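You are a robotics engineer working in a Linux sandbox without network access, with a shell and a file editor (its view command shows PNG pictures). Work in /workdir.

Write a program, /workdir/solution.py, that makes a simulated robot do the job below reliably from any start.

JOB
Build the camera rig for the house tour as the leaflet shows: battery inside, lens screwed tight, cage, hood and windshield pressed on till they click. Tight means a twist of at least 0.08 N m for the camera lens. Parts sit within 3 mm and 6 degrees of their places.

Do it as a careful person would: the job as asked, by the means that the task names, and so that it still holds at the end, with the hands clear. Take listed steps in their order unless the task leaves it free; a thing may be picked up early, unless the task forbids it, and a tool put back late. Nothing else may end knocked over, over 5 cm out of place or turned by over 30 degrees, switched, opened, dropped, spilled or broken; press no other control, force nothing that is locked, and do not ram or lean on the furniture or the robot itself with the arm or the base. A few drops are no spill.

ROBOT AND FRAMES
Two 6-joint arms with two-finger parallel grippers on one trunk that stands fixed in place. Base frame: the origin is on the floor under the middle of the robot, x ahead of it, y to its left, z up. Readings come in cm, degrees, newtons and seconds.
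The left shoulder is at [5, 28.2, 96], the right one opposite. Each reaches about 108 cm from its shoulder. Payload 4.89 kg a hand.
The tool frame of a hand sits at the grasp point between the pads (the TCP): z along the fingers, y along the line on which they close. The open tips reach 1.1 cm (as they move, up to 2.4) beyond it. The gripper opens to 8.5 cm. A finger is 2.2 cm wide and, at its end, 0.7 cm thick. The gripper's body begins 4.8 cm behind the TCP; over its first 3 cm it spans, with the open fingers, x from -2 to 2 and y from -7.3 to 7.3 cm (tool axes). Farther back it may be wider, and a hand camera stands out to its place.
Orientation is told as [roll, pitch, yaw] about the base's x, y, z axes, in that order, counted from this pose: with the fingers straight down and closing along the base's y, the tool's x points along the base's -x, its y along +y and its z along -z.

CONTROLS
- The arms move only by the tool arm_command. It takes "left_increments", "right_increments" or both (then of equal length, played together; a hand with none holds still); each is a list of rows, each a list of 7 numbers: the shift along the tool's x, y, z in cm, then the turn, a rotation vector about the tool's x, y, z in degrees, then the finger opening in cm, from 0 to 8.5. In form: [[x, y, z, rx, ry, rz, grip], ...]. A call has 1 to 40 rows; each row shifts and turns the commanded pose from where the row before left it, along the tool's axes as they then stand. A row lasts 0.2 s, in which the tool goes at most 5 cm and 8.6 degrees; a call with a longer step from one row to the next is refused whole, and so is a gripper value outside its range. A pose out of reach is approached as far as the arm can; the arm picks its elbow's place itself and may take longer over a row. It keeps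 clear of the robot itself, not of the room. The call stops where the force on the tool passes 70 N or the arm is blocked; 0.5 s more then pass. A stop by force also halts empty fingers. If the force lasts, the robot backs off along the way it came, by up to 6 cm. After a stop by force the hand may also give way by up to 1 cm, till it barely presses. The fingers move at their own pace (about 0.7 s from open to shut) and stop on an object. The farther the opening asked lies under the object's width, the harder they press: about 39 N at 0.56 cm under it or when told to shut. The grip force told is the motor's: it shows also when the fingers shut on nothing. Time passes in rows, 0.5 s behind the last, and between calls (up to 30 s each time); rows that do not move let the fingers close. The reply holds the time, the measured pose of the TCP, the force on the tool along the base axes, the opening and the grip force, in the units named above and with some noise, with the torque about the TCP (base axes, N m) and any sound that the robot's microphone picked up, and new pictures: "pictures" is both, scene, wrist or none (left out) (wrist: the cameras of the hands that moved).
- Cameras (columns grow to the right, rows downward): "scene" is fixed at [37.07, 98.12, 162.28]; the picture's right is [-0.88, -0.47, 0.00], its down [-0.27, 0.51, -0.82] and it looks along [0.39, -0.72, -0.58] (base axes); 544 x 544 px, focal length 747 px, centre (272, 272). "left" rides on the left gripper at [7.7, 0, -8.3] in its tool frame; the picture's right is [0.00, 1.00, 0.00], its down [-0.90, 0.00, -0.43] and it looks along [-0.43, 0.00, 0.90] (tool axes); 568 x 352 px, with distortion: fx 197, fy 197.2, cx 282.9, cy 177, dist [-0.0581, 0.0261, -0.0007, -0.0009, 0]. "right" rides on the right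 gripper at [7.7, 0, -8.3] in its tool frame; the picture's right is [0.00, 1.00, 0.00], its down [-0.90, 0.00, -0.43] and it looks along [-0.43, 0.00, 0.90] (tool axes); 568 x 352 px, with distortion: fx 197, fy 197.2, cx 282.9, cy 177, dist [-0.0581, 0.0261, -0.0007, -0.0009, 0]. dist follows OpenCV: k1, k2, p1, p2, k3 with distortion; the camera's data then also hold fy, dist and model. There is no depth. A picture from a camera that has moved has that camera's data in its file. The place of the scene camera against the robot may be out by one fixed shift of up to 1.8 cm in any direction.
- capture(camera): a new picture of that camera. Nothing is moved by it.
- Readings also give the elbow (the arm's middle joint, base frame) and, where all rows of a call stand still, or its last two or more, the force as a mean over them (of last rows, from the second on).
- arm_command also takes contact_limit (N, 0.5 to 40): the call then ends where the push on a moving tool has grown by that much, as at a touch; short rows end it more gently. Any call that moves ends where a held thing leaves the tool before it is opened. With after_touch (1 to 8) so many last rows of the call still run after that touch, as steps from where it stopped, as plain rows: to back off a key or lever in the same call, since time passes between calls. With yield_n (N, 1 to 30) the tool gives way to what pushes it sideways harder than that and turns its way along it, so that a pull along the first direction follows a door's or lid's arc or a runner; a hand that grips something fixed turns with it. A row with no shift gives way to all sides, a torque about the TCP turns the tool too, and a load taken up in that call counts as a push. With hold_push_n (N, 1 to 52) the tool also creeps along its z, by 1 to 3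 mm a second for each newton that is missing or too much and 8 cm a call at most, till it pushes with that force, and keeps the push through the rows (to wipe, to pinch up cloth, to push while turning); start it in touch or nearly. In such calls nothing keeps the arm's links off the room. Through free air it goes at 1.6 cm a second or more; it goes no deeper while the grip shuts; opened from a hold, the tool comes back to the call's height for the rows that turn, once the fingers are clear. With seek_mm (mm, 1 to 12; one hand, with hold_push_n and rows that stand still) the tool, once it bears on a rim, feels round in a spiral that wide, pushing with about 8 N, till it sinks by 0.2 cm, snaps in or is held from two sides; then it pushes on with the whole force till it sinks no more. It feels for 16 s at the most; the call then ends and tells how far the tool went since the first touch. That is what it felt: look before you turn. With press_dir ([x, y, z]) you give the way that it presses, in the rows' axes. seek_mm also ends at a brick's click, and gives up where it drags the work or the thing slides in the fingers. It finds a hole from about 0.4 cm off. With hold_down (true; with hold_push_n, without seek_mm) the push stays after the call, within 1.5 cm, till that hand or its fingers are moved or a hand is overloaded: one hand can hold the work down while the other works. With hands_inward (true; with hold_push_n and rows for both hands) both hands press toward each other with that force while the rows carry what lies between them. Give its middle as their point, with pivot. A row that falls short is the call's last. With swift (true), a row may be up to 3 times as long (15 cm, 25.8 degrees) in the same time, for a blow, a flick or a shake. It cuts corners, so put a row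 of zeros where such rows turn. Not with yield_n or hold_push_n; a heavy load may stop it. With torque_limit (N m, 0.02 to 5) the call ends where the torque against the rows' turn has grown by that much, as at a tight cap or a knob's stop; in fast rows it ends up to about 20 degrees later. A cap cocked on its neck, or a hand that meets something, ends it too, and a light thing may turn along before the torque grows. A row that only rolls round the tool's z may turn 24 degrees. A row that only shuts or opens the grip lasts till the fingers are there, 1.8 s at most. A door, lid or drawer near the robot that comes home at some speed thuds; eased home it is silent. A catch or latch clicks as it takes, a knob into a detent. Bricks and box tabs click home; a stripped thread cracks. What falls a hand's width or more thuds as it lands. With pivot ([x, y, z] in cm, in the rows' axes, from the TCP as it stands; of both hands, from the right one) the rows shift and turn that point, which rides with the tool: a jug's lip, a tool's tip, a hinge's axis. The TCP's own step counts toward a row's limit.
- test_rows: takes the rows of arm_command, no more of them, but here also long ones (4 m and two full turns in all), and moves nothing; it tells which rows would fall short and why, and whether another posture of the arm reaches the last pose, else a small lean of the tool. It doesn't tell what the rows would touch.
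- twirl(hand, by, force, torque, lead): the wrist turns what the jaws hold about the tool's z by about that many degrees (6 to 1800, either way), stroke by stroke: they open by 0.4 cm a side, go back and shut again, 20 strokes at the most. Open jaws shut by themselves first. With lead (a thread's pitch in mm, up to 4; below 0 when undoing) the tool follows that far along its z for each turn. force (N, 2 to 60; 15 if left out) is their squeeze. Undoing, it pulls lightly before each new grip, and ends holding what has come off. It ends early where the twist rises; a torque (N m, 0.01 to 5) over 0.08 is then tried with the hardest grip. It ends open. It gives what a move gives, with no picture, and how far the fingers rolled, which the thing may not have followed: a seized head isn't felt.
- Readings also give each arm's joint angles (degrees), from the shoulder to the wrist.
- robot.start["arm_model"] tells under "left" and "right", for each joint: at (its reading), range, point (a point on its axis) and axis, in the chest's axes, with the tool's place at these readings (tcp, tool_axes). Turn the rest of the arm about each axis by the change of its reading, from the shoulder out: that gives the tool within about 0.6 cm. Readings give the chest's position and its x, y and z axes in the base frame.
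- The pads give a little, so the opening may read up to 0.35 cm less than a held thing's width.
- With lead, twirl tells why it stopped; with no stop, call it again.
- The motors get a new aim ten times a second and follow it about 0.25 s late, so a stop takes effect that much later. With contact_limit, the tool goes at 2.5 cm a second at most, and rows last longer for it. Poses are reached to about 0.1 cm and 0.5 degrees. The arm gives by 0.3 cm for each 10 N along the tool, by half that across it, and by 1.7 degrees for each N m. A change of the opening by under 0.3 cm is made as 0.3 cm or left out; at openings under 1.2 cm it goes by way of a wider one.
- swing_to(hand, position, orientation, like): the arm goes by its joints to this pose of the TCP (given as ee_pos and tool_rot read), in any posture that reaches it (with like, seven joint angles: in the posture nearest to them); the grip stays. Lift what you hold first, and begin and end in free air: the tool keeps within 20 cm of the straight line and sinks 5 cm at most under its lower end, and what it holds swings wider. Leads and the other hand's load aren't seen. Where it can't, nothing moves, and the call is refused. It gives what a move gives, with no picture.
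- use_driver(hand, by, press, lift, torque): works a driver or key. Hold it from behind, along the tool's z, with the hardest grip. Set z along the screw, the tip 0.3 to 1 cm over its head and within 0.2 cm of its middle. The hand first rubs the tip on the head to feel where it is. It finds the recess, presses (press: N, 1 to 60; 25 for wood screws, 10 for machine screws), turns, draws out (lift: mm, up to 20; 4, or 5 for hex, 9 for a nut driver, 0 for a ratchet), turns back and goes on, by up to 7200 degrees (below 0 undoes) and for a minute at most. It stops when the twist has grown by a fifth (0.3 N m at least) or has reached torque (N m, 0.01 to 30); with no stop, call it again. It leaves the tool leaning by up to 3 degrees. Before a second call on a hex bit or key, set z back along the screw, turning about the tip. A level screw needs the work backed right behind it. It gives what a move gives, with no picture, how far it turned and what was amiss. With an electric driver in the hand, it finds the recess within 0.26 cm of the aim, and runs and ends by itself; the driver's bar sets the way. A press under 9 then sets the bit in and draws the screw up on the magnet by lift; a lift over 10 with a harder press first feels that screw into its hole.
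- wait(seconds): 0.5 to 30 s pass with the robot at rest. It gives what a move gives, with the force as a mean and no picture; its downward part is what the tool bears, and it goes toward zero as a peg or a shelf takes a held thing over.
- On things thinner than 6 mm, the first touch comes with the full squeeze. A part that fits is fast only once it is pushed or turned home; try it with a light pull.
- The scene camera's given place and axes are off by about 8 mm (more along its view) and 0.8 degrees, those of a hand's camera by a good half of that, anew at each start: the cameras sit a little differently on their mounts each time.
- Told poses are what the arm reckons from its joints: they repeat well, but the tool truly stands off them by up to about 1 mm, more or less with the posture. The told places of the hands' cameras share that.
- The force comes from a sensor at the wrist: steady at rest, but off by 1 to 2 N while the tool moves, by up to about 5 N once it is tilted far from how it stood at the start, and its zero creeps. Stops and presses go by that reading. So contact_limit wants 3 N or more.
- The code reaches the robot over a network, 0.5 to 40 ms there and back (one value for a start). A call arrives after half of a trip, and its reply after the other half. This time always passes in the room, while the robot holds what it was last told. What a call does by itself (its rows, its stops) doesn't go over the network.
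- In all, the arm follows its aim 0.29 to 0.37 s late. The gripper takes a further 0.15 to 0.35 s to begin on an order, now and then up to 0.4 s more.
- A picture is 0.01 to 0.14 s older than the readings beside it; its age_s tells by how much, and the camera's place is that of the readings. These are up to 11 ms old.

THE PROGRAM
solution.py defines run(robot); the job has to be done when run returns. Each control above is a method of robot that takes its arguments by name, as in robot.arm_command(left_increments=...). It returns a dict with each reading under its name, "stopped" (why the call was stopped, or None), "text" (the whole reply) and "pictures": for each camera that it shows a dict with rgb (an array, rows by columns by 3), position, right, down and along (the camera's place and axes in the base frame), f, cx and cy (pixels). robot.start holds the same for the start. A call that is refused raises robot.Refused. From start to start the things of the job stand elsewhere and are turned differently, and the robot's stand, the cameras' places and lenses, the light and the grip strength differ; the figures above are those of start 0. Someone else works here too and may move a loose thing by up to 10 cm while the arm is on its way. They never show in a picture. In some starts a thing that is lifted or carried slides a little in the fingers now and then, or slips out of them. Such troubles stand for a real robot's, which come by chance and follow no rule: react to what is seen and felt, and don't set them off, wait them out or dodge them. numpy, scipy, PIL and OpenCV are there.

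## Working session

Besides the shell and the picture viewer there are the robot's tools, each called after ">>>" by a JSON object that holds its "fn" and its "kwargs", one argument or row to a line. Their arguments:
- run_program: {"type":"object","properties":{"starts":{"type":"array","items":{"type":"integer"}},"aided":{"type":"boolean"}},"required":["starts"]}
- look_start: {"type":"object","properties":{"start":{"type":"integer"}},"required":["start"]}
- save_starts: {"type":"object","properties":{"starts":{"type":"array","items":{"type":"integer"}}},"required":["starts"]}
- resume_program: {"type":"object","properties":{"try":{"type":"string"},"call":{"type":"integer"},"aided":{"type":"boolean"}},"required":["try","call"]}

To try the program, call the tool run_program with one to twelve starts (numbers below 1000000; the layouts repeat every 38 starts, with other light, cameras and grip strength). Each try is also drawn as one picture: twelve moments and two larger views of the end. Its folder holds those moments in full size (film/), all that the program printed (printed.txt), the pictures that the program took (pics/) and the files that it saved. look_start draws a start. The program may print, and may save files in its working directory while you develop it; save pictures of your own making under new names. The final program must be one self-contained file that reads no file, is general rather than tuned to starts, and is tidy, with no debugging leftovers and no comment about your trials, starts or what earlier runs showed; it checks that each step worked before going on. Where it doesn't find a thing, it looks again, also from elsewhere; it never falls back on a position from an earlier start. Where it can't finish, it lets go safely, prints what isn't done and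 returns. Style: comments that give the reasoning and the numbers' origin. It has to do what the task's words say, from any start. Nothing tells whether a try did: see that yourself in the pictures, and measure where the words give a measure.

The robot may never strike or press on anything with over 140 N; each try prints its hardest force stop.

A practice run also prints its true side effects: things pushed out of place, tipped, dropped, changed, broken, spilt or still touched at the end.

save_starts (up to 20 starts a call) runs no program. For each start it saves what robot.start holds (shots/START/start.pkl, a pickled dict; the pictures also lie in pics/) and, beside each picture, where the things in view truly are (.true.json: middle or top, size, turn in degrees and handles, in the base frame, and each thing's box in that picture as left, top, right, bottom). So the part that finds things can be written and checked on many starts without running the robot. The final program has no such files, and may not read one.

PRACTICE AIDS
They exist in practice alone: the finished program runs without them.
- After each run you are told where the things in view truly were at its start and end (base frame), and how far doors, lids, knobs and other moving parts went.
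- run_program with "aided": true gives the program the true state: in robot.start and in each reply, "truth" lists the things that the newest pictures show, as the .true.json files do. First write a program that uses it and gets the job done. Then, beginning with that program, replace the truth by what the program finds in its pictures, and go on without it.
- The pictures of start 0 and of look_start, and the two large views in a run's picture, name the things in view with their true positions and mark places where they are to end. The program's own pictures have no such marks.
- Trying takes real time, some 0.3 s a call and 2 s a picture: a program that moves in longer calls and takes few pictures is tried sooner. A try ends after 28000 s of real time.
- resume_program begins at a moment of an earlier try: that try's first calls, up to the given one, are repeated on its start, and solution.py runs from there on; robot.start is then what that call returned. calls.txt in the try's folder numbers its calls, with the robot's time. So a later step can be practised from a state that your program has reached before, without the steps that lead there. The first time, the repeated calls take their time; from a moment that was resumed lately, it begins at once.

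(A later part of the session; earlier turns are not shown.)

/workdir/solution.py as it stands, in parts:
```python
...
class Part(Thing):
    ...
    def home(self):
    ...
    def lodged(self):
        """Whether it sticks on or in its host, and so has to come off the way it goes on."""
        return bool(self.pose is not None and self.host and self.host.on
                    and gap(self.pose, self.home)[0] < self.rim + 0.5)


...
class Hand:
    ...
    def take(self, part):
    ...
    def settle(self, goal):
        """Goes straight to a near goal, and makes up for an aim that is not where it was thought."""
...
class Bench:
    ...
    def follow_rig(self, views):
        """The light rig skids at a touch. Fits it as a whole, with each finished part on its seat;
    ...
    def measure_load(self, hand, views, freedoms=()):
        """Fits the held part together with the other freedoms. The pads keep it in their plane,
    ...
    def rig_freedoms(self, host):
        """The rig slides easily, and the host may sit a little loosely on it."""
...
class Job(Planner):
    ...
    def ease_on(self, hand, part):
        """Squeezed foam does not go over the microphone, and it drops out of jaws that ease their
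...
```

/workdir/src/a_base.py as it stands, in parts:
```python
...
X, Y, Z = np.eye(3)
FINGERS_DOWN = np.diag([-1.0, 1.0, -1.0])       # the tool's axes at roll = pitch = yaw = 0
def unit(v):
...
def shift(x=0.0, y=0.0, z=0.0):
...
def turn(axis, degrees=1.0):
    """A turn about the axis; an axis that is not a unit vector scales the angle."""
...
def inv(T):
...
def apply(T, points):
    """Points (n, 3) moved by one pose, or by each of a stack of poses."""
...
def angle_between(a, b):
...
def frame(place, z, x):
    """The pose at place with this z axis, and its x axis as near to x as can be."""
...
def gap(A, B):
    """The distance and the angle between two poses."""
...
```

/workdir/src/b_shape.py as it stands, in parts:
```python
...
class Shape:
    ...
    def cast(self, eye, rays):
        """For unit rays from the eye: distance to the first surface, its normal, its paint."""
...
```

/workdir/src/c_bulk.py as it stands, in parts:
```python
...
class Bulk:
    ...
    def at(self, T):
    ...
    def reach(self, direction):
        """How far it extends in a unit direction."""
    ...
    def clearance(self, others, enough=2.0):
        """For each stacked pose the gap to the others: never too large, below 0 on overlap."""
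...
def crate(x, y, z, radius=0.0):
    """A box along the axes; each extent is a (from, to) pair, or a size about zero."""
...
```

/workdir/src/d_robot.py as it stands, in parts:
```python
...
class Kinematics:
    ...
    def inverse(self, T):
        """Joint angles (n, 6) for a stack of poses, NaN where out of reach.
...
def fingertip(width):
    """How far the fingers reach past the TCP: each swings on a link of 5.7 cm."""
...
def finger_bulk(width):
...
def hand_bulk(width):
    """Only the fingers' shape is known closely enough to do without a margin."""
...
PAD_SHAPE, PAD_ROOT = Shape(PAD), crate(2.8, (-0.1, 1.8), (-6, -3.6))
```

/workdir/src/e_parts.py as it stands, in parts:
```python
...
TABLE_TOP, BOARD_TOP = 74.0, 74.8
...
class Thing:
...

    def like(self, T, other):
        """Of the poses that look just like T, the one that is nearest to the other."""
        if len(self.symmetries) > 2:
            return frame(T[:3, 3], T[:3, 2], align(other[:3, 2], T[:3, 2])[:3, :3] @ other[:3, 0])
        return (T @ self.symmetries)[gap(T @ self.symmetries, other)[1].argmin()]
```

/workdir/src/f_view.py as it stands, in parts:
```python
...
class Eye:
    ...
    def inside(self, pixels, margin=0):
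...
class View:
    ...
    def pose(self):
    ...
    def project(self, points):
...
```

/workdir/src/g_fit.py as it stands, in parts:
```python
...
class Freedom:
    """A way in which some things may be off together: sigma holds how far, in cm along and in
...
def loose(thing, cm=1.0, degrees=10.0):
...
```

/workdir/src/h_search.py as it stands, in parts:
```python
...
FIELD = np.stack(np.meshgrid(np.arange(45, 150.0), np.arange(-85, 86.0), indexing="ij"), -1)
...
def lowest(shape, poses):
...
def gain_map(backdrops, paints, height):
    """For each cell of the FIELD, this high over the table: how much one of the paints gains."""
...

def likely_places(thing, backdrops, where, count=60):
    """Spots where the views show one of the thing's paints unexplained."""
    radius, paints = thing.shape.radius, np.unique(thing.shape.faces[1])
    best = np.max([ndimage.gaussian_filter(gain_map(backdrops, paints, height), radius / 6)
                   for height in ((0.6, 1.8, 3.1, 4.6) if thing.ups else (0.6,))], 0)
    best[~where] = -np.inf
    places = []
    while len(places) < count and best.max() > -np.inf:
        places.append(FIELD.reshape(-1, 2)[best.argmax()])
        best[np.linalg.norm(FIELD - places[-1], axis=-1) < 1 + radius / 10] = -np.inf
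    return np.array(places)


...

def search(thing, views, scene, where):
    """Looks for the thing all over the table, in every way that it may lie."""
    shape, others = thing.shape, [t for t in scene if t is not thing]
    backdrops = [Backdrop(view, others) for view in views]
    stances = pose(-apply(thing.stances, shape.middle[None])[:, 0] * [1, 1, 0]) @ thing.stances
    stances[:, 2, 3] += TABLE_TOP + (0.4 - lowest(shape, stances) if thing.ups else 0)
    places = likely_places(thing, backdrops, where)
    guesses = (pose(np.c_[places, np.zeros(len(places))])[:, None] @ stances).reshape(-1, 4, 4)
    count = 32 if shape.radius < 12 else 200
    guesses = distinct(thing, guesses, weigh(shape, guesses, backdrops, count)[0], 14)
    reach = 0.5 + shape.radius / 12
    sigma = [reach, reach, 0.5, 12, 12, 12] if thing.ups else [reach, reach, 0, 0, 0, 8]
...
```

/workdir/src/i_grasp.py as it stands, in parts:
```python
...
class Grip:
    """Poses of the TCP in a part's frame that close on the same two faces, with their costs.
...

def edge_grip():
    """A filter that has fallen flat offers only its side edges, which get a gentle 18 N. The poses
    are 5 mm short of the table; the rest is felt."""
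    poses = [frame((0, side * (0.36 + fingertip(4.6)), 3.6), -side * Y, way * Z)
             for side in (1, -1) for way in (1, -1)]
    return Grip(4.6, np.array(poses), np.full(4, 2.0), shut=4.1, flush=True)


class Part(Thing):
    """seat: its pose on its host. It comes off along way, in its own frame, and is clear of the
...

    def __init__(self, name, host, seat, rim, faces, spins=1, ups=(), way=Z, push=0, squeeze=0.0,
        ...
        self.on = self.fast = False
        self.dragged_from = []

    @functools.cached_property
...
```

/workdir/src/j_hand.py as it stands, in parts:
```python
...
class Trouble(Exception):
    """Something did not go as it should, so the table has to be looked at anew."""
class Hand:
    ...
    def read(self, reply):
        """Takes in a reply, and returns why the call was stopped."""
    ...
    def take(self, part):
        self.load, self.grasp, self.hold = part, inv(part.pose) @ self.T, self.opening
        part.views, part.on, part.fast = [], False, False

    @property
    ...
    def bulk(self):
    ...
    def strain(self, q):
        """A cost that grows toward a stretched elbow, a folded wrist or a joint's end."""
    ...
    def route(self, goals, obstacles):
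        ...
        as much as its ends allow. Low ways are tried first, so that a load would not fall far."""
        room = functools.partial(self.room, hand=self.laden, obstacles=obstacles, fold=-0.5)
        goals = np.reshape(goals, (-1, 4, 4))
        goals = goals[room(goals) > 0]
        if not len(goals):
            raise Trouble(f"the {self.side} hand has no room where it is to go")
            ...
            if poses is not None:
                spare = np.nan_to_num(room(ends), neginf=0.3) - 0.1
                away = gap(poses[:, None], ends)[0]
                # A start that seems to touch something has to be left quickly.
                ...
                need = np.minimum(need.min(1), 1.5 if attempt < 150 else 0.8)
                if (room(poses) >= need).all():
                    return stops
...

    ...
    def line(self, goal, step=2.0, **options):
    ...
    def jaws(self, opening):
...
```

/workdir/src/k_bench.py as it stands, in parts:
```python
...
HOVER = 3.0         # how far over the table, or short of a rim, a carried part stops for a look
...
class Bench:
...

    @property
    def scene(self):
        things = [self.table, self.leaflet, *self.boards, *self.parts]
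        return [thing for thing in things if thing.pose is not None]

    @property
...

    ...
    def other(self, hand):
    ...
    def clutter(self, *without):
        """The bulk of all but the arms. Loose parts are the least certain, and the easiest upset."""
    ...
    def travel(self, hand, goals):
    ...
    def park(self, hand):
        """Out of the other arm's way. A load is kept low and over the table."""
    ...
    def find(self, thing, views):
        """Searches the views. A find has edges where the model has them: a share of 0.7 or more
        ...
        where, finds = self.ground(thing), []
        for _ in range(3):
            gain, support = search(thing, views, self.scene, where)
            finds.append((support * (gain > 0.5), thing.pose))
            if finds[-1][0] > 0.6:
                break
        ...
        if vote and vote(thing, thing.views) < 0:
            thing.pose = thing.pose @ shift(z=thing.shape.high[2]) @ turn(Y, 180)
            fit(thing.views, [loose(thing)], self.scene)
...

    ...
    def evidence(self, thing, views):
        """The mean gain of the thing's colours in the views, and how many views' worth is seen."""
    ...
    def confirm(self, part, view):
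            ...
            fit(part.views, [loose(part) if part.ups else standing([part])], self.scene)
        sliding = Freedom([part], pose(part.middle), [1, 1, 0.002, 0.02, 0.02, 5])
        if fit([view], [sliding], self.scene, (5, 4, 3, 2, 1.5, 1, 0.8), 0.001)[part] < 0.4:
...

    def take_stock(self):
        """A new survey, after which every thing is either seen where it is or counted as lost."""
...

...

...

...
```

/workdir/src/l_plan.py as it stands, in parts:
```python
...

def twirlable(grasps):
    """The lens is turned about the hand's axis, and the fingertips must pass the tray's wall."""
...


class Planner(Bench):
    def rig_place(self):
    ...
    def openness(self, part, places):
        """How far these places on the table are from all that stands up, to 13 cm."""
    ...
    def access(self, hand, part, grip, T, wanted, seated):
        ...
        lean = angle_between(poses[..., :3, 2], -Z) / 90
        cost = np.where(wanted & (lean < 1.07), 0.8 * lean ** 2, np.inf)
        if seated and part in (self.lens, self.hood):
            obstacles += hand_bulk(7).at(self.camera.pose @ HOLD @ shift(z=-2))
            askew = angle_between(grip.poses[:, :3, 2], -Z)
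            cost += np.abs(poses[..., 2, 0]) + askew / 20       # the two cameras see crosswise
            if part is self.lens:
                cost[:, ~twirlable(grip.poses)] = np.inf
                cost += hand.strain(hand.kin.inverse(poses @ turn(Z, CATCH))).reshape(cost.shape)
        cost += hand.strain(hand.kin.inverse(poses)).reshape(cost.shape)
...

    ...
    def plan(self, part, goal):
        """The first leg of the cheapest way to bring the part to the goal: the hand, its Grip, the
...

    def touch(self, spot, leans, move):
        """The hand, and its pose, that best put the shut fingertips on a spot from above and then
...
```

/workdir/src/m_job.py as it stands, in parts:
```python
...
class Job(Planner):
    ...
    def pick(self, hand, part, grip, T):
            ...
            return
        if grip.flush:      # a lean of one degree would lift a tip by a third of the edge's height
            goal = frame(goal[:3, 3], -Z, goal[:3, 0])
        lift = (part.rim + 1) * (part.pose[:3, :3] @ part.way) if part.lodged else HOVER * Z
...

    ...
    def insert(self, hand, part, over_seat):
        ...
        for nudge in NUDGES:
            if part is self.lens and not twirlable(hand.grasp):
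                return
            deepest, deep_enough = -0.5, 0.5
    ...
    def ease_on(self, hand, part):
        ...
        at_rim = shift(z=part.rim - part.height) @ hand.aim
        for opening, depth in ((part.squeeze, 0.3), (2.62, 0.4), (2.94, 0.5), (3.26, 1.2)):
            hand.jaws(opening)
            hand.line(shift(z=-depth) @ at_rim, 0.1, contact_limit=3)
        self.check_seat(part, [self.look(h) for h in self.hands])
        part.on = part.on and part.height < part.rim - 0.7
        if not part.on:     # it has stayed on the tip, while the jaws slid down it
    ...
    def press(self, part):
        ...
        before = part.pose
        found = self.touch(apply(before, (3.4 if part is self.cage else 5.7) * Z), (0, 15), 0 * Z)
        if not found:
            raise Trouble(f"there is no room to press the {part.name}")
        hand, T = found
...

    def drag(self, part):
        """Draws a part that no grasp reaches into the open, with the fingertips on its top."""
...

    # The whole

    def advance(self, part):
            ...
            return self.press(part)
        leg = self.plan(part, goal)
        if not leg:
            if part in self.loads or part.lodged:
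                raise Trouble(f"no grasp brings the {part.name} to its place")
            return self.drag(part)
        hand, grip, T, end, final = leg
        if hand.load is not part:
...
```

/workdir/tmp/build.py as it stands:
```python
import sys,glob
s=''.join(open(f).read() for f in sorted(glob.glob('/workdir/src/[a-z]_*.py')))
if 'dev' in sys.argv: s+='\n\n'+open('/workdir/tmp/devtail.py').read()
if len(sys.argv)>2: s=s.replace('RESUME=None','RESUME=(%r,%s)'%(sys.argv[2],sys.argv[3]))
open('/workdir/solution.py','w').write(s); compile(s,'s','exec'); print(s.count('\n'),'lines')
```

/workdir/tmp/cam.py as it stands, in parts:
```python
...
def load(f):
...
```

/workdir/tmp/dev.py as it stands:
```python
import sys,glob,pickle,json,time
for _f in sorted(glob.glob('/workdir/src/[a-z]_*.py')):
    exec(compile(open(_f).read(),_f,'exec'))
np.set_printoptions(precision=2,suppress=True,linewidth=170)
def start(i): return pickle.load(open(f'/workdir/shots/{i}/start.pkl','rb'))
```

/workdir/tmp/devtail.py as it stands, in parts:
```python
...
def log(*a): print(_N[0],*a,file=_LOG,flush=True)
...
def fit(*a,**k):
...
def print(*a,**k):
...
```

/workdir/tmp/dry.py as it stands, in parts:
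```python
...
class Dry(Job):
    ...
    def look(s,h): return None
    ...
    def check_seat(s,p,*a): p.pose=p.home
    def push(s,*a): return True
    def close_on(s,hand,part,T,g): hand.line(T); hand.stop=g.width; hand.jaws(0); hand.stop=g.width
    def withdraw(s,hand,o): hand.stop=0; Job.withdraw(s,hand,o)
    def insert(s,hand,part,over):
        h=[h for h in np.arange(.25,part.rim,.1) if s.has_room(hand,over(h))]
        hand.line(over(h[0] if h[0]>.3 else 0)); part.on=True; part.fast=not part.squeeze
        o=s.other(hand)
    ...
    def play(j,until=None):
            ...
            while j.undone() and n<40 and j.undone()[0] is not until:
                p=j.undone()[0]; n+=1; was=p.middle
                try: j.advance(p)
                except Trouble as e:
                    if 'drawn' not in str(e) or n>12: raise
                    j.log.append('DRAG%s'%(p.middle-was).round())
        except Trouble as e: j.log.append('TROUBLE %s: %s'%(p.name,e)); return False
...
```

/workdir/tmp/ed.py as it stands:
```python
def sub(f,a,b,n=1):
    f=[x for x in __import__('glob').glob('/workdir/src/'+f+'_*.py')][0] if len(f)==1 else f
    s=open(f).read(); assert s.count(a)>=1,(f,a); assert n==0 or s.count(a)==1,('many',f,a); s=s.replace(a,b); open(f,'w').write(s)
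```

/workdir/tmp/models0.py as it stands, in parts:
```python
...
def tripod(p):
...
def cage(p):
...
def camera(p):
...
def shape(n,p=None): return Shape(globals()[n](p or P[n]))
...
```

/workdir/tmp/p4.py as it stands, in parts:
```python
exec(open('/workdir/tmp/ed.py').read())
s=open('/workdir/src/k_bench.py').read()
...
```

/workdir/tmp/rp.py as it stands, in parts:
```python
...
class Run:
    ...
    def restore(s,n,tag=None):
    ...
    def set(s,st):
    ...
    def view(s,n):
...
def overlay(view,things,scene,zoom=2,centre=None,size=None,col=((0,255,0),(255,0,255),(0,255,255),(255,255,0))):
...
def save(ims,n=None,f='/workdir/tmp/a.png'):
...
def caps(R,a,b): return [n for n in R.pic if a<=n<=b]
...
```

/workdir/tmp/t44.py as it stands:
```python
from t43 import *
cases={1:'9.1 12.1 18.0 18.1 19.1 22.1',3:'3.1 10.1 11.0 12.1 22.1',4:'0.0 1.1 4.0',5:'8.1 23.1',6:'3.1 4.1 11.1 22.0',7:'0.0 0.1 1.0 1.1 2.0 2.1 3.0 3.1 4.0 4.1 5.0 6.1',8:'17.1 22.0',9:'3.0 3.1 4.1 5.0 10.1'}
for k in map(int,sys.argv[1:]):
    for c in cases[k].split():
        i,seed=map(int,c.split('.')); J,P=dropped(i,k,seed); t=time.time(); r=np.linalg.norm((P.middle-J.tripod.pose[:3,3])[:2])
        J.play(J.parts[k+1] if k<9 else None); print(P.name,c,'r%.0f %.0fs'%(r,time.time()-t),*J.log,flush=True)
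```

View /workdir/tmp/a.png

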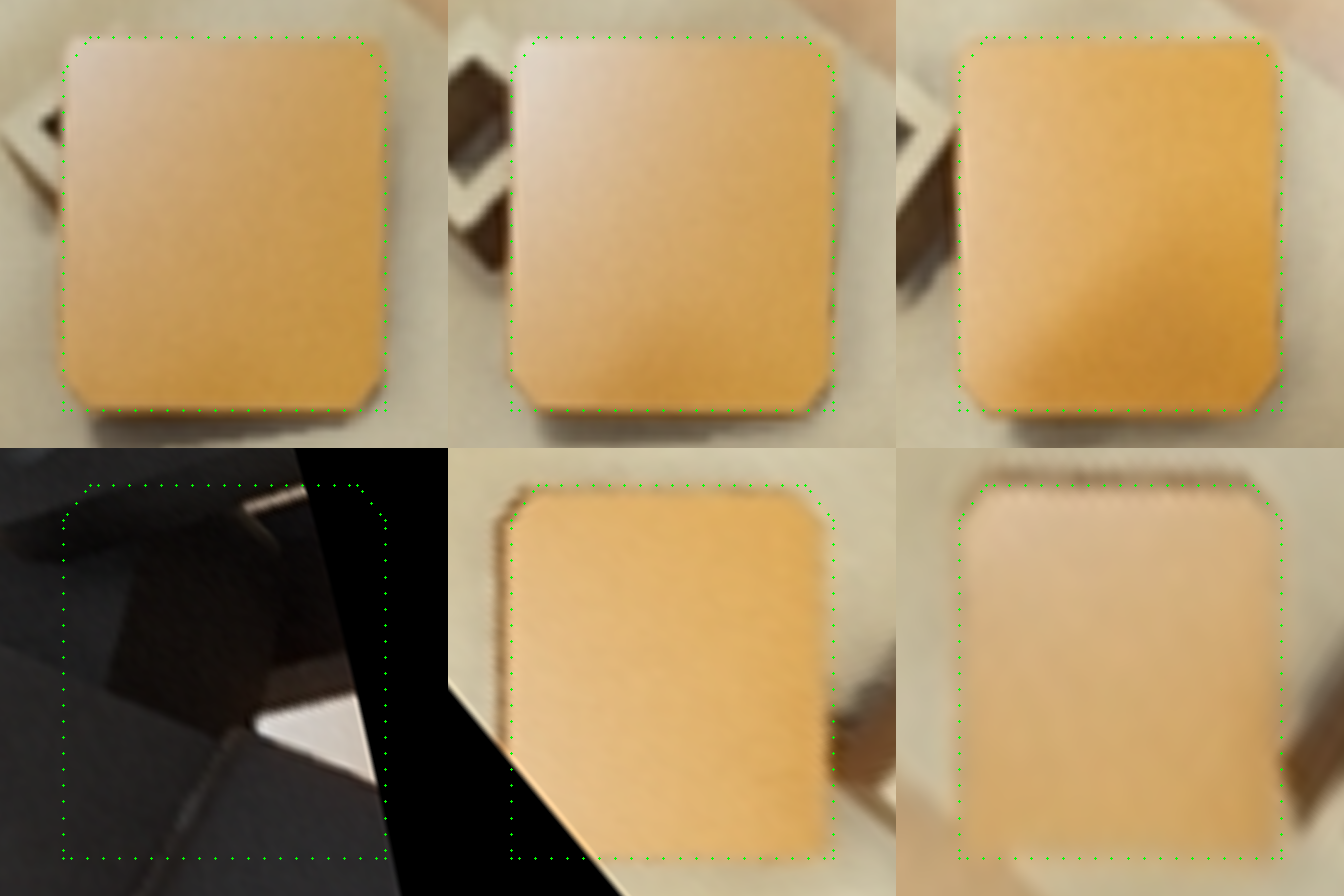

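```bash
cd /workdir && grep -l "filter has slipped" runs/0*/log.txt; cat > tmp/t77.py <<'E'
exec(open('/workdir/tmp/rp.py').read())
def corner_vote(p,views):
    """mean offset difference"""
    out=[]
    for v in views:
        d=np.linalg.norm(v.pose[:3,3]-p.middle); side=np.sign(apply(inv(p.pose),v.pose[:3,3])[1]); facing=abs(unit(v.pose[:3,3]-p.middle)@p.pose[:3,1])
        t=np.linspace(-.4,.8,13); vote=0; ok=True
        for sx in (1,-1):
            for e,z0 in ((1,5.32),(-1,0)):
                pts=np.c_[sx*(2.3-t*.707),0*t+.14*side,z0-e*t*.707]; P=apply(p.pose,pts); px=v.project(P).astype(np.float32)
                if not v.eye.inside(px).all() or (v.robot_bulk.cast(v.pose[:3,3],unit(P-v.pose[:3,3]))<d).any(): ok=False; continue
                c=cv2.remap(v.image,px[None],None,cv2.INTER_LINEAR)[0]; w=c[-1]-c[0]
                vote-=e*np.clip((c-c[0])@w/(w@w+1e-4),0,1).sum()*.1/2
        if ok and facing>.5: out.append((d,vote))
    return out
for d in sorted(glob.glob('/workdir/runs/0[34]*/log.txt')):
    L=[l for l in open(d) if 'find filter' in l]
    L=[l for l in L if abs(float(re.findall(r'\[(.*?)\]',l)[1].split()[1]))>.7]
    if not L: continue
    R=Run(d.split('/')[-2])
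    for l in L:
        n=int(l.split()[0]); st=[x for x in R.states if x[0]>=n and x[1]=='advance']
        if not st or 'filter' not in st[0][2]: continue
        R.set(st[0][2]); J=R.job; p=J.parts[7]; P=p.pose
        vs=[R.view(c) for c in [c for c in R.pic if c<=n][-18:]]; vs=[v for v in vs if v.eye.inside(v.project(p.middle))]
        r=[]
        for T in (P,P@shift(z=5.32)@turn(Y,180)):
            p.pose=T; r.append(fit(vs,[loose(p)],J.scene)[p])
        p.pose=P; cv=np.array(sorted(corner_vote(p,vs)))
        print(d[14:-8],n,np.array(r),'z',P[:3,2],cv[:6,0].round(),cv[:6,1],'%.2f'%np.average(cv[:,1],weights=cv[:,0]**-2),flush=True)
E
python tmp/t77.py
```

```text
runs/030_start6/log.txt
runs/032_start5/log.txt
runs/033_start5/log.txt
runs/037_start24/log.txt
runs/043_start49/log.txt
runs/044_start79/log.txt
032_start5 374 [0.67 0.67] z [ 0.55 -0.83 -0.01] [32. 34. 38. 43. 45.] [-0.02  0.03  0.04 -0.02 -0.17] -0.02
033_start5 41 [0.62 0.65] z [ 0.54 -0.84 -0.  ] [30. 35. 36. 41. 42.] [0.19 0.12 0.05 0.15 0.1 ] 0.13
033_start5 203 [0.64 0.61] z [ 0.55 -0.84  0.  ] [32. 35. 38. 38. 42.] [0.04 0.12 0.05 0.   0.03] 0.05
033_start5 259 [0.64 0.64] z [ 0.55 -0.83 -0.  ] [32. 33. 37. 40. 43.] [0.08 0.15 0.1  0.11 0.09] 0.11
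035_start5 41 [0.63 0.62] z [ 0.54 -0.84 -0.02] [30. 35. 36. 41. 42.] [0.18 0.11 0.06 0.16 0.14] 0.13
044_start79 363 [0.66 0.67] z [-0.71 -0.66 -0.22] [36. 36. 37. 47. 47. 47.] [-0.03  0.08  0.05  0.17  0.16 -0.12] 0.03
044_start79 419 [0.65 0.63] z [-0.72 -0.65 -0.22] [36. 37. 40. 42. 47. 47.] [-0.05  0.05  0.11  0.2  -0.02 -0.07] 0.06
044_start79 470 [0.69 0.7 ] z [0.71 0.66 0.22] [34. 36. 37. 40. 43. 46.] [ 0.09  0.07  0.02 -0.21 -0.03  0.42] 0.06
044_start79 842 [0.75 0.74] z [ 0.68  0.73 -0.03] [35. 35. 37. 40. 44. 45.] [-0.11  0.1  -0.07  0.06 -0.07  0.09] -0.03
044_start79 896 [0.78 0.72] z [-0.64 -0.77  0.02] [35. 36. 36. 42. 43. 46.] [-0.04  0.17 -0.   -0.14 -0.48 -0.12] -0.05
044_start79 951 [0.75 0.79] z [ 0.65  0.76 -0.03] [35. 39. 39. 39. 43. 46.] [ 0.04  0.03  0.11  0.12 -0.08  0.12] 0.04
```

```bash
cd /workdir && cat > tmp/t78.py <<'E'
exec(open('/workdir/tmp/t77.py').read().split('for d in sorted')[0])
ims=[]
x,z=np.meshgrid(np.linspace(-3.2,3.2,256),np.linspace(5.86,-.54,256))
for d in sorted(glob.glob('/workdir/runs/0[34]*/log.txt')):
    L=open(d).read().split('\n'); cur=None; R=None
    for l in L:
        if ' plan ' in l: cur='filter' in l and 'w4.6' in l
        if cur and 'confirm' in l:
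            R=R or Run(d.split('/')[-2]); n=int(l.split()[0])
            try: J=R.restore(n)
            except IndexError: continue
            p=J.parts[7]; v=R.view(n); fit([v],[Freedom([p],pose(p.middle),[1,1,.002,.02,.02,5])],J.scene,(5,4,3,2,1.5,1,.8),.001)
            P=p.pose; cv=corner_vote(p,[v]); r=[]
            side=np.sign(apply(inv(p.pose),v.pose[:3,3])[1])
            ims.append(cv2.remap(v.rgb,v.project(apply(p.pose,np.dstack([x,0*x+.14*side,z]))).astype(np.float32),None,cv2.INTER_CUBIC))
            for T in (P,P@shift(z=5.32)@turn(Y,180)):
                p.pose=T; r.append(fit([v],[loose(p)],J.scene)[p])
            print(d[14:-8],n,np.array(cv),np.array(r))
save(ims,6)
E
python tmp/t78.py; grep -h "find battery" runs/04[134]*/log.txt runs/037*/log.txt | awk '{print $NF}' | sort | uniq -c | sort -rn | head -20
```

```text
033_start5 44 [[19.09  0.11]] [0.81 0.72]
033_start5 96 [[19.14  0.11]] [0.79 0.69]
033_start5 150 [[19.11  0.09]] [0.83 0.72]
033_start5 206 [[19.1  0.1]] [0.79 0.69]
033_start5 262 [[18.99  0.12]] [0.83 0.7 ]
035_start5 44 [[19.08  0.1 ]] [0.84 0.73]
044_start79 473 [[18.98 -0.03]] [0.67 0.7 ]
044_start79 535 [[19.01 -0.1 ]] [0.63 0.65]
044_start79 600 [[19.01 -0.08]] [0.66 0.7 ]
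044_start79 665 [[19.05 -0.01]] [0.68 0.71]
044_start79 727 [[19.09 -0.03]] [0.74 0.78]
     21 1.]
      6 0.01]
      4 ]
      2 0.02]
      1 0.34]
      1 0.19]
```

View /workdir/tmp/a.png

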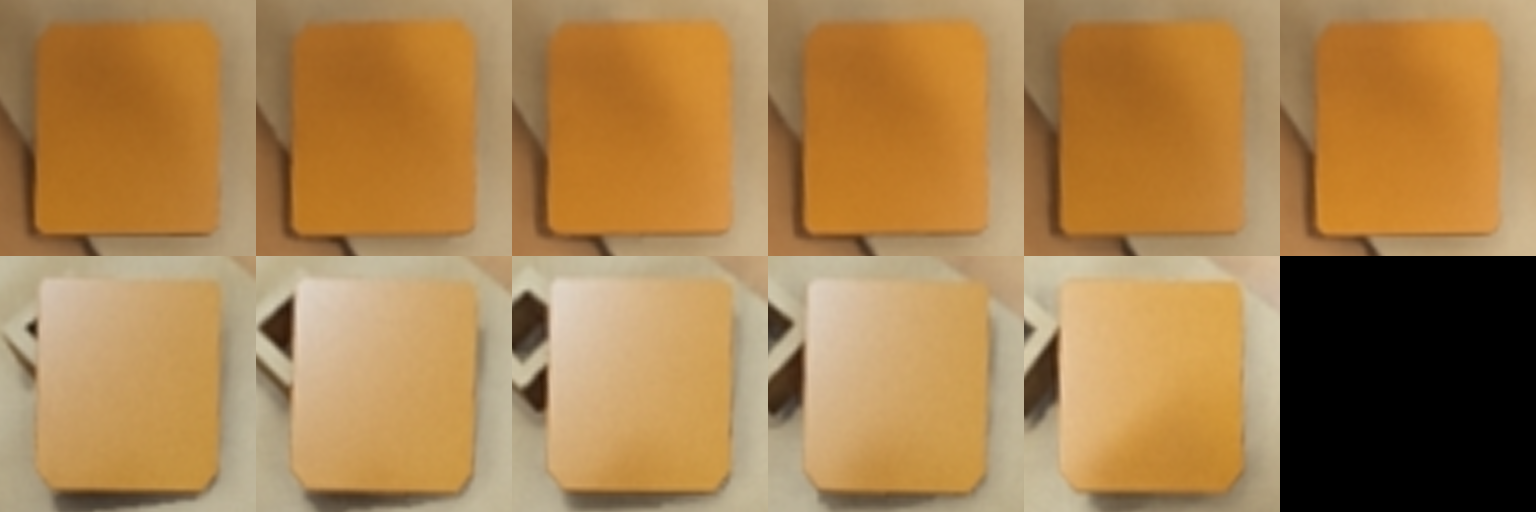

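```bash
cd /workdir && cat tmp/o1.txt; cat > tmp/p5.py <<'E'
exec(open('/workdir/tmp/ed.py').read())
def cut(f,a,b,new):
    f=__import__('glob').glob('/workdir/src/'+f+'_*.py')[0]; s=open(f).read(); i=s.index(a); j=s.index(b,i); open(f,'w').write(s[:i]+new+s[j:])
# parts
sub('e','''    def like(self, T, other):''','''    @property
    def upended(self):
        return self.pose @ shift(z=self.shape.high[2]) @ turn(Y, 180)

    def like(self, T, other):''')
sub('k',"thing.pose = thing.pose @ shift(z=thing.shape.high[2]) @ turn(Y, 180)","thing.pose = thing.upended")
sub('i',"        self.dragged_from = []\n","        self.approaches, self.shoved_from = 0, []     # since it was last picked up or shoved\n")
cut('k',"        sliding = Freedom([part], pose(part.middle), [1, 1, 0.002","    def take_stock",'''        # Only a close view tells which end of a fallen filter has the cut corners.
        unsure = part.name == "filter" and abs(part.pose[2, 1]) > 0.7 and not part.approaches
        fits = []
        for part.pose in [part.pose, part.upended] if unsure else [part.pose]:
            sliding = Freedom([part], pose(part.middle), [1, 1, 0.002, 0.02, 0.02, 5])
            support = fit([view], [sliding], self.scene, (5, 4, 3, 2, 1.5, 1, 0.8), 0.001)
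            fits.append((support[part], part.pose))
        support, part.pose = max(fits, key=lambda result: result[0])
        if support < 0.4:
            raise Trouble(f"the {part.name} is not as it was")
        part.approaches += 1

''')
sub('j',"        part.views, part.on, part.fast = [], False, False\n","        part.views, part.approaches, part.on, part.fast = [], 0, False, False\n")
sub('m','''        if grip.flush:      # a lean of one degree would lift a tip by a third of the edge's height
''','''        if grip.flush and angle_between(goal[:3, 2], -Z) < 5:       # lying flat, but for the fit's error
''')
cut('i',"def edge_grip","class Part",'''def edge_grip():
    """A filter that has fallen flat offers only its side edges, which get a gentle 18 N. The poses
    are 5 mm short of the table; the rest is felt."""
    poses = [frame((0, side * (0.36 + fingertip(4.6)), z), -side * Y, way * Z)
             for z in (3.6, 1.7) for side in (1, -1) for way in (1, -1)]
    return Grip(4.6, np.array(poses), np.full(8, 2.0), shut=4.1, flush=True)


''')
# headroom
sub('j','''        room = functools.partial(self.room, hand=self.laden, obstacles=obstacles, fold=-0.5)
        goals = np.reshape(goals, (-1, 4, 4))
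        goals = goals[room(goals) > 0]
''','''        laden = self.laden

        def room(poses, sag=2.5):       # a load may have slid down unseen
            gaps = self.room(poses, laden, obstacles, -0.5)
            if self.load:
                sunk = self.load.bulk.at(shift(z=-sag) @ poses @ inv(self.grasp))
                gaps = np.minimum(gaps, sunk.clearance(obstacles))
            return gaps

        goals = np.reshape(goals, (-1, 4, 4))
        goals = goals[room(goals, 0) > 0]
''')
sub('j','''                spare = np.nan_to_num(room(ends), neginf=0.3) - 0.1
''','''                sag = 2.5 if attempt < 100 else 0
                spare = np.nan_to_num(room(ends, sag), neginf=0.3) - 0.1
''')
sub('j',"if (room(poses) >= need).all():","if (room(poses, sag) >= need).all():")
sub('j',"def room(poses, sag=2.5):       # a load may have slid down unseen","def room(poses, sag):       # a load may have slid down unseen by this much")
# grasps that will do
cut('l',"def twirlable","class Planner",'''def will_do(part, grasps):
    """Which grasps will do for mounting. The lens is turned about the hand's axis, and the
    fingertips must pass the tray's wall. The foam is led only if it is held near its mouth."""
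    if part.name == "lens":
        aside = (grasps[..., :2, 3] * grasps[..., :2, 0]).sum(-1)   # the jaws centre the other way
        return ((angle_between(grasps[..., :3, 2], -Z) < 4) & (np.abs(aside) < 0.3)
                & (grasps[..., 2, 3] - fingertip(3.3) > 0.55))
    return finger_bulk(2.5).at(grasps).reach(-Z) > (-3.0 if part.squeeze else -np.inf)


''')
sub('l',"""                cost[:, ~twirlable(grip.poses)] = np.inf
""","")
sub('l',"""        cost = np.where(wanted & (lean < 1.07), 0.8 * lean ** 2, np.inf)
""","""        cost = np.where(wanted & (lean < 1.07), 0.8 * lean ** 2, np.inf)
        if seated:
            cost[:, ~will_do(part, grip.poses)] = np.inf
""")
sub('m',"""            if part is self.lens and not twirlable(hand.grasp):
""","""            if not will_do(part, hand.grasp):
""")
cut('m',"        for opening, depth in ((part.squeeze, 0.3)","        self.check_seat(part, [self.look(h) for h in self.hands])\n        part.on = part.on and",'''        hand.line(shift(z=-0.8) @ at_rim, 0.1, contact_limit=3)
        for opening, depth in ((2.8, 0.15), (3.26, 0.9)):
            hand.jaws(max(opening, hand.width + 0.34))      # a smaller step goes by way of a wide one
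            hand.line(shift(z=-depth) @ hand.aim, 0.1, contact_limit=3)
''')
# shove
s=open('/workdir/src/l_plan.py').read(); a=s.index('    def touch(')
s=s[:a]+'''    def touch(self, spot, leans, stops):
        """The hand, and its pose, that best put the shut fingertips on a spot from above, or None.
        It needs room at each of the stops: pairs of an offset and of the obstacles there."""
        poses = (turn(Z, range(0, 360, 45))[:, None, None] @ turn(X, leans)[:, None]
                 @ turn(Z, range(0, 360, 90)) @ pose(axes=FINGERS_DOWN)).reshape(-1, 4, 4)
        tips = apply(turn(Z, [0, 180]) @ shift(z=fingertip(0)), PAD_SHAPE.hull).reshape(-1, 3)
        tips = apply(poses, tips)
        low = tips[..., 2:] < tips[..., 2:].min(1, keepdims=True) + 0.05
        poses = pose(spot - (tips * low).sum(1) / low.sum(1)) @ poses
        stroke, best = unit(stops[-1][0] * [1, 1, 0]), (None, np.inf)
        for hand in self.hands:
            distance, angle = gap(hand.T, poses)
            cost = (poses[:, 2, 2] + hand.strain(hand.kin.inverse(poses)) + angle / 2000 + distance / 100
                    + np.abs(poses[:, :3, 0] @ stroke) / 3)     # the fingers' backs push squarely
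            for offset, obstacles in stops:
                open_ = np.flatnonzero(np.isfinite(cost))
                gaps = hand.room(pose(offset) @ poses[open_], hand_bulk(0), obstacles)
                cost[open_[gaps < 0.25]] = np.inf
            if cost.min() < best[1]:
                best = (hand, poses[cost.argmin()]), cost.min()
        return best[0]

    def plan_shove(self, part):
        """The hand, its pose on the ground behind the part, and its stroke; None if there is none."""
        circle = turn(Z, range(0, 360, 20))[:, :3, 0]
        moves = np.vstack([length * circle for length in (3, 5, 7)])
        others, everything = self.clutter(part), self.clutter()
        ground = self.clutter(self.leaflet, *self.parts)
        level = BOARD_TOP if lowest(part.shape, part.pose) > BOARD_TOP - 0.35 else TABLE_TOP
        # Things that are as near as the pictures err count as touched, not as in the way.
        gaps = np.array([part.bulk.at(pose(share * moves + 0.4 * Z) @ part.pose).clearance(others)
                         for share in np.linspace(0, 1, 6)])
        places = np.c_[(part.middle + moves)[:, :2], np.full(len(moves), level)]
        free = (gaps.min(0) > min(gaps[0, 0], 0) - 0.15) & (places[:, 0] > self.edge + 6)
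        round_it = crate(0, 0, (0.5, 2)).at(pose(places[:, None] + (part.shape.radius + 1) * circle))
        merit = (self.openness(part, places) - 0.3 * np.maximum(places[:, 0] - 85, 0)
                 + 20 * (round_it.clearance(others) > 0).reshape(len(moves), -1).mean(1))
        for place in part.shoved_from:
            merit += np.minimum(np.linalg.norm((places - place)[:, :2], axis=1), 8)
        for move in moves[free][np.argsort(-merit[free])]:
            way = unit(move)
            spot = part.middle - way * (part.bulk.at(part.pose).reach(-way) + way @ part.middle + 2)
            spot[2] = TABLE_TOP + 3
            spot[2] = max(level, spot[2] - ground.cast(spot, -Z[None])[0])
            stroke = move + 1.3 * way
            stops = [(0.4 * Z, everything), (HOVER * Z, everything), (stroke + HOVER * Z, others)]
            stops += [(share * stroke + 0.4 * Z, others) for share in (0.25, 0.5, 0.75, 1)]
            found = spot[2] < BOARD_TOP + 0.1 and self.touch(spot, (0, 25, 45, 65), stops)
            if found:
                return *found, stroke
        return None
'''
open('/workdir/src/l_plan.py','w').write(s)
sub('m','''        found = self.touch(apply(before, (3.4 if part is self.cage else 5.7) * Z), (0, 15), 0 * Z)
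''','''        found = self.touch(apply(before, (3.4 if part is self.cage else 5.7) * Z), (0, 15),
                           [(height * Z, self.clutter()) for height in (HOVER, 0.9)])
''')
cut('m',"    def drag(","    # The whole",'''    def shove(self, part):
        """Pushes a part that cannot be gripped into the open, with the shut fingertips."""
        found, part.approaches = self.plan_shove(part), 0
        if not found:
            raise Trouble(f"no grasp brings the {part.name} to its place")
        hand, T, stroke = found
        self.park(self.other(hand))
        hand.jaws(0)
        self.travel(hand, shift(z=HOVER) @ T)
        felt = hand.line(shift(z=-0.3) @ T, 0.13, contact_limit=3.5)
        if not felt or hand.aim[2, 3] < T[2, 3] + 0.4:
            hand.line(shift(z=0.08) @ (hand.aim if felt else T))
            hand.line(pose(stroke) @ hand.aim, 0.4, contact_limit=8)
        hand.line(pose(HOVER * Z - 0.1 * stroke) @ hand.aim, 0.7, contact_limit=8)
        part.shoved_from.append(part.middle)
        part.pose = None
        raise Trouble(f"the {part.name} had to be shoved into the open")

''')
sub('m','''        leg = self.plan(part, goal)
        if not leg:
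            if part in self.loads or part.lodged:
                raise Trouble(f"no grasp brings the {part.name} to its place")
            return self.drag(part)
''','''        leg = self.plan(part, goal)
        if part not in self.loads and not part.lodged and (not leg or part.approaches > 3):
            return self.shove(part)
        if not leg:
            raise Trouble(f"no grasp brings the {part.name} to its place")
''')
sub('/workdir/tmp/dry.py',"""                    if 'drawn' not in str(e) or n>12: raise
""","""                    if 'shoved' not in str(e) or n>12: raise
                    p.pose=pose(j.stroke-1.3*unit(j.stroke))@wasT
""")
sub('/workdir/tmp/dry.py',"n+=1; was=p.middle","n+=1; was=p.middle; wasT=p.pose")
sub('/workdir/tmp/dry.py',"    def push(s,*a): return True\n","""    def push(s,*a): return True
    def plan_shove(s,p):
        r=Job.plan_shove(s,p); s.stroke=r and r[2]
        if r: s.log.append('lean%.0f'%angle_between(r[1][:3,2],-Z))
        return r
""")
E
python tmp/p5.py && cd tmp && OMP_NUM_THREADS=1 timeout 560 python t44.py 7 4 5
```

```text
/workdir/runs/043_start49 20 3
/workdir/runs/043_start54 21 4
/workdir/runs/043_start60 21 5
/workdir/runs/043_start64 19 4
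filter 0.0 r6 2s lean45 DRAG[1. 3. 0.] TROUBLE filter: no grasp brings the filter to its place
filter 0.1 r30 1s lean45 DRAG[ 5. -2.  0.] fil@90^1.1
filter 1.0 r21 1s fil@90^1.1
filter 1.1 r10 2s lean45 DRAG[-5. -4.  0.] fil@90^1.1
filter 2.0 r14 2s lean25 DRAG[ 1. -5.  0.] fil@90^1.1
filter 2.1 r17 2s lean0 DRAG[-7.  0.  0.] fil@90^1.1
filter 3.0 r11 2s fil@90^1.1
filter 3.1 r25 1s fil@90^1.1
filter 4.0 r9 8s lean45 DRAG[7. 2. 0.] DOWN(r fil 82,-20 up[0 1 0] yaw0) fil@90^1.1
filter 4.1 r8 5s lean45 DRAG[3. 1. 0.] lean45 DRAG[7. 2. 0.] lean45 DRAG[5. 2. 0.] lean45 DRAG[1. 3. 0.] lean25 DRAG[2. 4. 0.] lean45 DRAG[-5.  4.  0.] lean25 DRAG[-1.  3.  0.] fil@90^1.1
filter 5.0 r25 1s fil@90^1.1
filter 6.1 r7 6s lean45 DRAG[7. 2. 0.] fil@90^1.1
lens 0.0 r21 27s lean25 DRAG[5. 4. 0.] DOWN(l len 85,20 up[0 0 1] yaw30) [roll 0.5] len@0
lens 1.1 r8 51s DOWN(r len 70,21 up[0 1 0] yaw135) DOWN(l len 71,22 up[0 0 1] yaw105) [roll 0.5] len@0
lens 4.0 r25 1s TROUBLE lens: no grasp brings the lens to its place
hood 8.1 r8 6s lean45 DRAG[-3.  0.  0.] TROUBLE hood: no grasp brings the hood to its place
hood 23.1 r7 36s DOWN(r hoo 72,-22 up[0 1 0] yaw-135) TROUBLE hood: the right arm finds no free way/workdir/src/j_hand.py:148: UserWarning: Gimbal lock detected. Setting third angle to zero since it is not possible to uniquely determine all angles.
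  stopped = self.read(self.robot.arm_command(**increments, **options))
```

```bash
cd /workdir && cat > tmp/p6.py <<'E'
exec(open('/workdir/tmp/ed.py').read())
sub('h','''def likely_places(thing, backdrops, where, count=60):''','''def likely_places(thing, backdrops, where, level, count=60):''')
sub('h','''gain_map(backdrops, paints, height), radius / 6)''','''gain_map(backdrops, paints, level + height), radius / 6)''')
sub('h','''def search(thing, views, scene, where):
    """Looks for the thing all over the table, in every way that it may lie."""''','''def search(thing, views, scene, where, level):
    """Looks for the thing, in every way that it may lie, at this level over cells of the FIELD."""''')
sub('h','''stances[:, 2, 3] += TABLE_TOP + (0.4''','''stances[:, 2, 3] += TABLE_TOP + level + (0.4''')
sub('h','''likely_places(thing, backdrops, where)
''','''likely_places(thing, backdrops, where, level)
''')
sub('k','''        for _ in range(3):
            gain, support = search(thing, views, self.scene, where)
            finds.append((support * (gain > 0.5), thing.pose))
''','''        # A part that has slipped may also have come to lie on the cage or on the camera.
        for level in [0] * 3 + [12.2] * self.cage.on + [17.8] * self.camera.on:
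            if level:
                where = np.linalg.norm(FIELD - self.tripod.pose[:2, 3], axis=-1) < 10
            gain, support = search(thing, views, self.scene, where, level)
            finds.append((support * (gain > 0.5), thing.pose))
''')
E
python tmp/p6.py; python tmp/lg.py 044_start83 360 480 'find|!!|SEAT' | head -40; cat tmp/o1.txt
```

```text
== 044_start83
376 UNSEATED windshield [-.04 .08 -.01 -.01 -.03 .] .23 g-1.4 [-.05 -.23 3.46 -1.95 2.15 -.] .27 g-1.4 
379 !! Looking again, since the windshield has slipped out of the left hand. 
430 SEATED battery 
430 SEATED cage 
430 SEATED camera [0 .04 -.01 .01 -.14 .11] .70 g0.8 [.02 .06 -.02 .23 -.39 .31] .69 g0.7 
430 SEATED lens 
430 SEATED hood 
430 SEATED light [.03 .03 -.02 .02 .08 .12] .84 g0.6 [.03 .04 -.03 .12 .07 .2] .84 g0.6 
430 SEATED filter [-.01 -.02 -.04 .04 -.04 -.04] .85 g0.4 [-.03 .03 -.08 .67 -.08 -.02] .85 g0.4 
430 SEATED microphone [-.02 -.01 -.02 -.05 .02 .] .71 g0.6 [-.05 -.01 -.04 -.05 .27 -.] .71 g0.6 
430 UNSEATED windshield [.02 0 .02 -.02 .02 .] .33 g-1.2 [.04 .03 3.72 .98 1.06 .] .39 g-2.3 
430 find windshield .00 [131.77 61.07 76.23] [.09 .93 .34] 
430 !! Looking again, since the windshield is not found. 
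473 SEATED battery 
473 SEATED cage 
473 SEATED camera [0 .04 -.01 .02 -.11 .13] .71 g0.7 [.02 .06 -.02 .16 -.3 .57] .70 g0.8 
473 SEATED lens 
473 SEATED hood 
473 SEATED light [.03 .03 -.01 .05 .06 .11] .83 g0.6 [.04 .04 -.02 .21 .03 .19] .84 g0.7 
473 SEATED filter [-.01 -.02 -.04 .04 -.03 -.01] .83 g0.5 [-.04 .05 -.08 .76 .26 .22] .85 g0.3 
473 SEATED microphone [-.02 0 -.02 -.05 .03 -.] .68 g0.5 [-.04 -.01 -.04 -.04 .36 .] .67 g0.5 
473 UNSEATED windshield [.02 .02 .02 0 .03 -.] .34 g-1.3 [.07 .06 3.68 1.83 -.96 .] .38 g-2.3 
473 find windshield .00 [122.9 48.04 75.8] [0 .93 .37] 
473 !! Looking again, since the windshield is not found. 
/workdir/runs/043_start49 20 3
/workdir/runs/043_start54 21 4
/workdir/runs/043_start60 21 5
/workdir/runs/043_start64 19 4
/workdir/runs/043_start72 21 6
/workdir/runs/043_start74 19 4
/workdir/runs/044_start76 21 3
/workdir/runs/044_start77 22 6
```

```bash
cd /workdir && cat > tmp/t79.py <<'E'
exec(open('/workdir/tmp/rp.py').read())
R=Run('044_start83'); ims=[]
for a,b in ((380,430),(431,473)):
    st=[x for x in R.states if x[0]>=b and x[1]=='advance'][0]; R.set(st[2]); J=R.job; p=J.parts[9]
    vs=[R.view(c) for c in caps(R,a,b)]; t=time.time()
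    s=J.find(p,vs); print(s,p.middle,p.pose[:3,2],J.evidence(p,vs),time.time()-t)
    vs.sort(key=lambda v:np.linalg.norm(v.pose[:3,3]-p.middle)+100*(not v.eye.inside(v.project(p.middle),20)))
    ims+=[overlay(v,[p],J.scene,3,p.middle,400) for v in vs[:4]]
    leg=J.plan(p,p.host.pose@p.seat); print(leg and (leg[0].side,leg[2],leg[4]))
save(ims,4)
E
python tmp/t79.py
```

```text
0.8339367986899006 [76.5   4.76 93.37] [ 0.07 -0.99  0.15] (np.float64(1.3229650687237091), np.float64(6.87)) 10.586729049682617
('right', array([[ 0.3 ,  0.92, -0.26, 76.8 ],
       [ 0.64,  0.01,  0.77,  4.22],
       [ 0.71, -0.4 , -0.58, 94.03],
       [ 0.  ,  0.  ,  0.  ,  1.  ]]), np.True_)
0.8163321123671311 [76.49  4.77 93.39] [ 0.08 -0.99  0.15] (np.float64(1.5102901892098541), np.float64(8.315)) 12.862867832183838
('right', array([[ 0.18,  0.97, -0.19, 76.68],
       [ 0.64,  0.04,  0.77,  4.31],
       [ 0.75, -0.26, -0.61, 94.01],
       [ 0.  ,  0.  ,  0.  ,  1.  ]]), np.True_)
```

View /workdir/tmp/a.png

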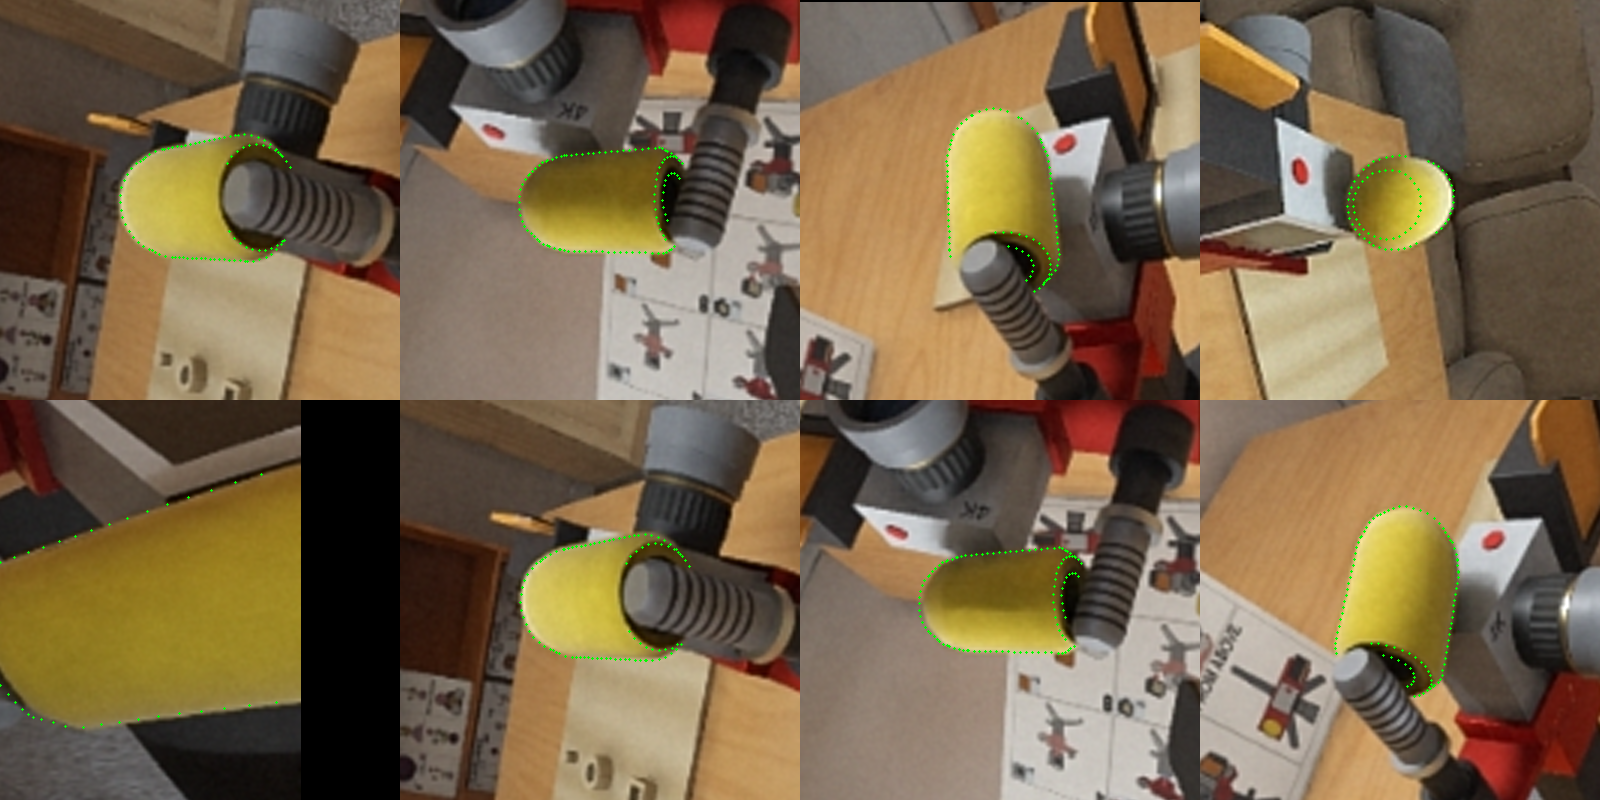

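```bash
cd /workdir && cat > tmp/p7.py <<'E'
exec(open('/workdir/tmp/ed.py').read())
sub('i','''        return bool(self.pose is not None and self.host and self.host.on
                    and gap(self.pose, self.home)[0] < self.rim + 0.5)''','''        if self.pose is None or not (self.host and self.host.on):
            return False
        return bool(gap(self.pose, self.home)[0] < self.rim + 0.5
                    and angle_between(self.pose[:3, :3] @ self.way, self.home[:3, :3] @ self.way) < 35)''')
E
python tmp/p7.py; cat > tmp/x3.py <<'E'


def _run(robot):
    job=Job(robot); part=job.parts[-1]; hand=[h for h in job.hands if h.load][0]
    seat=inv(part.host.pose)@part.home; G0=hand.grasp
    ax=hand.T[:3,1]*[1,1,0]; ax=unit(ax); ay=np.cross(Z,ax)
    def over(height,n=(0,0)): return pose(n[0]*ax+n[1]*ay)@part.host.pose@seat@shift(z=height)@hand.grasp
    def meas():
        views=[job.look(h) for h in job.hands]; job.follow_rig(views); job.measure_load(hand,views,job.rig_freedoms(part.host))
    for n in TRIALS:
        log('!! trial',n,will_do(part,hand.grasp))
        for _ in range(2): hand.settle(over(4.3)); meas()
        hand.settle(over(4.3,n))
        job.ease_on(hand,part)
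        log('!! on',part.on,part.pose is not None and part.height)
        if part.on:
            hand.hold=None; P=part.pose; hand.load=None; hand.jaws(4.2)
            hand.line(P@G0,0.3); hand.jaws(3.1); part.pose=P; hand.take(part); hand.hold=None
            hand.line(over(4.6),0.3); hand.jaws(2.3); hand.hold=2.3; meas()
        else:
            hand.line(over(4.6),0.3)
TRIALS=[(0,0),(0.15,0),(0,0.15),(-0.2,-0.2),(0.3,0),(0,-0.35),(0,0.5)]
E
python tmp/build.py dev 035_start5 107 && cat tmp/x3.py >> solution.py; cat tmp/o1.txt | tail -8
```

```text
2601 lines
/workdir/runs/043_start74 19 4
/workdir/runs/044_start76 21 3
/workdir/runs/044_start77 22 6
044_start78 284 2 microphone [ 0.13 -0.53  1.5  16.54  0.55  0.07] 0.47 -> [  0.33  -5.79   2.52 -55.65  -3.     0.06] 0.89
044_start78 293 1 microphone [ 0.06 -0.96  0.56 -3.12 -0.17  0.03] 0.48 -> [  0.28  -4.7    2.21 -69.02  -3.77   0.64] 0.78
044_start78 326 2 microphone [-0.08  1.94  2.37 23.52  0.65 -0.31] 0.62 -> [-0.11  2.98  1.73 27.53  0.89 -0.4 ] 0.61
044_start78 391 2 microphone [-0.05 -0.51  2.19 21.62  1.87  0.03] 0.38 -> [  0.51  -7.84   4.7  -75.59  -3.61   0.57] 0.89
/workdir/runs/044_start78 25 6
```

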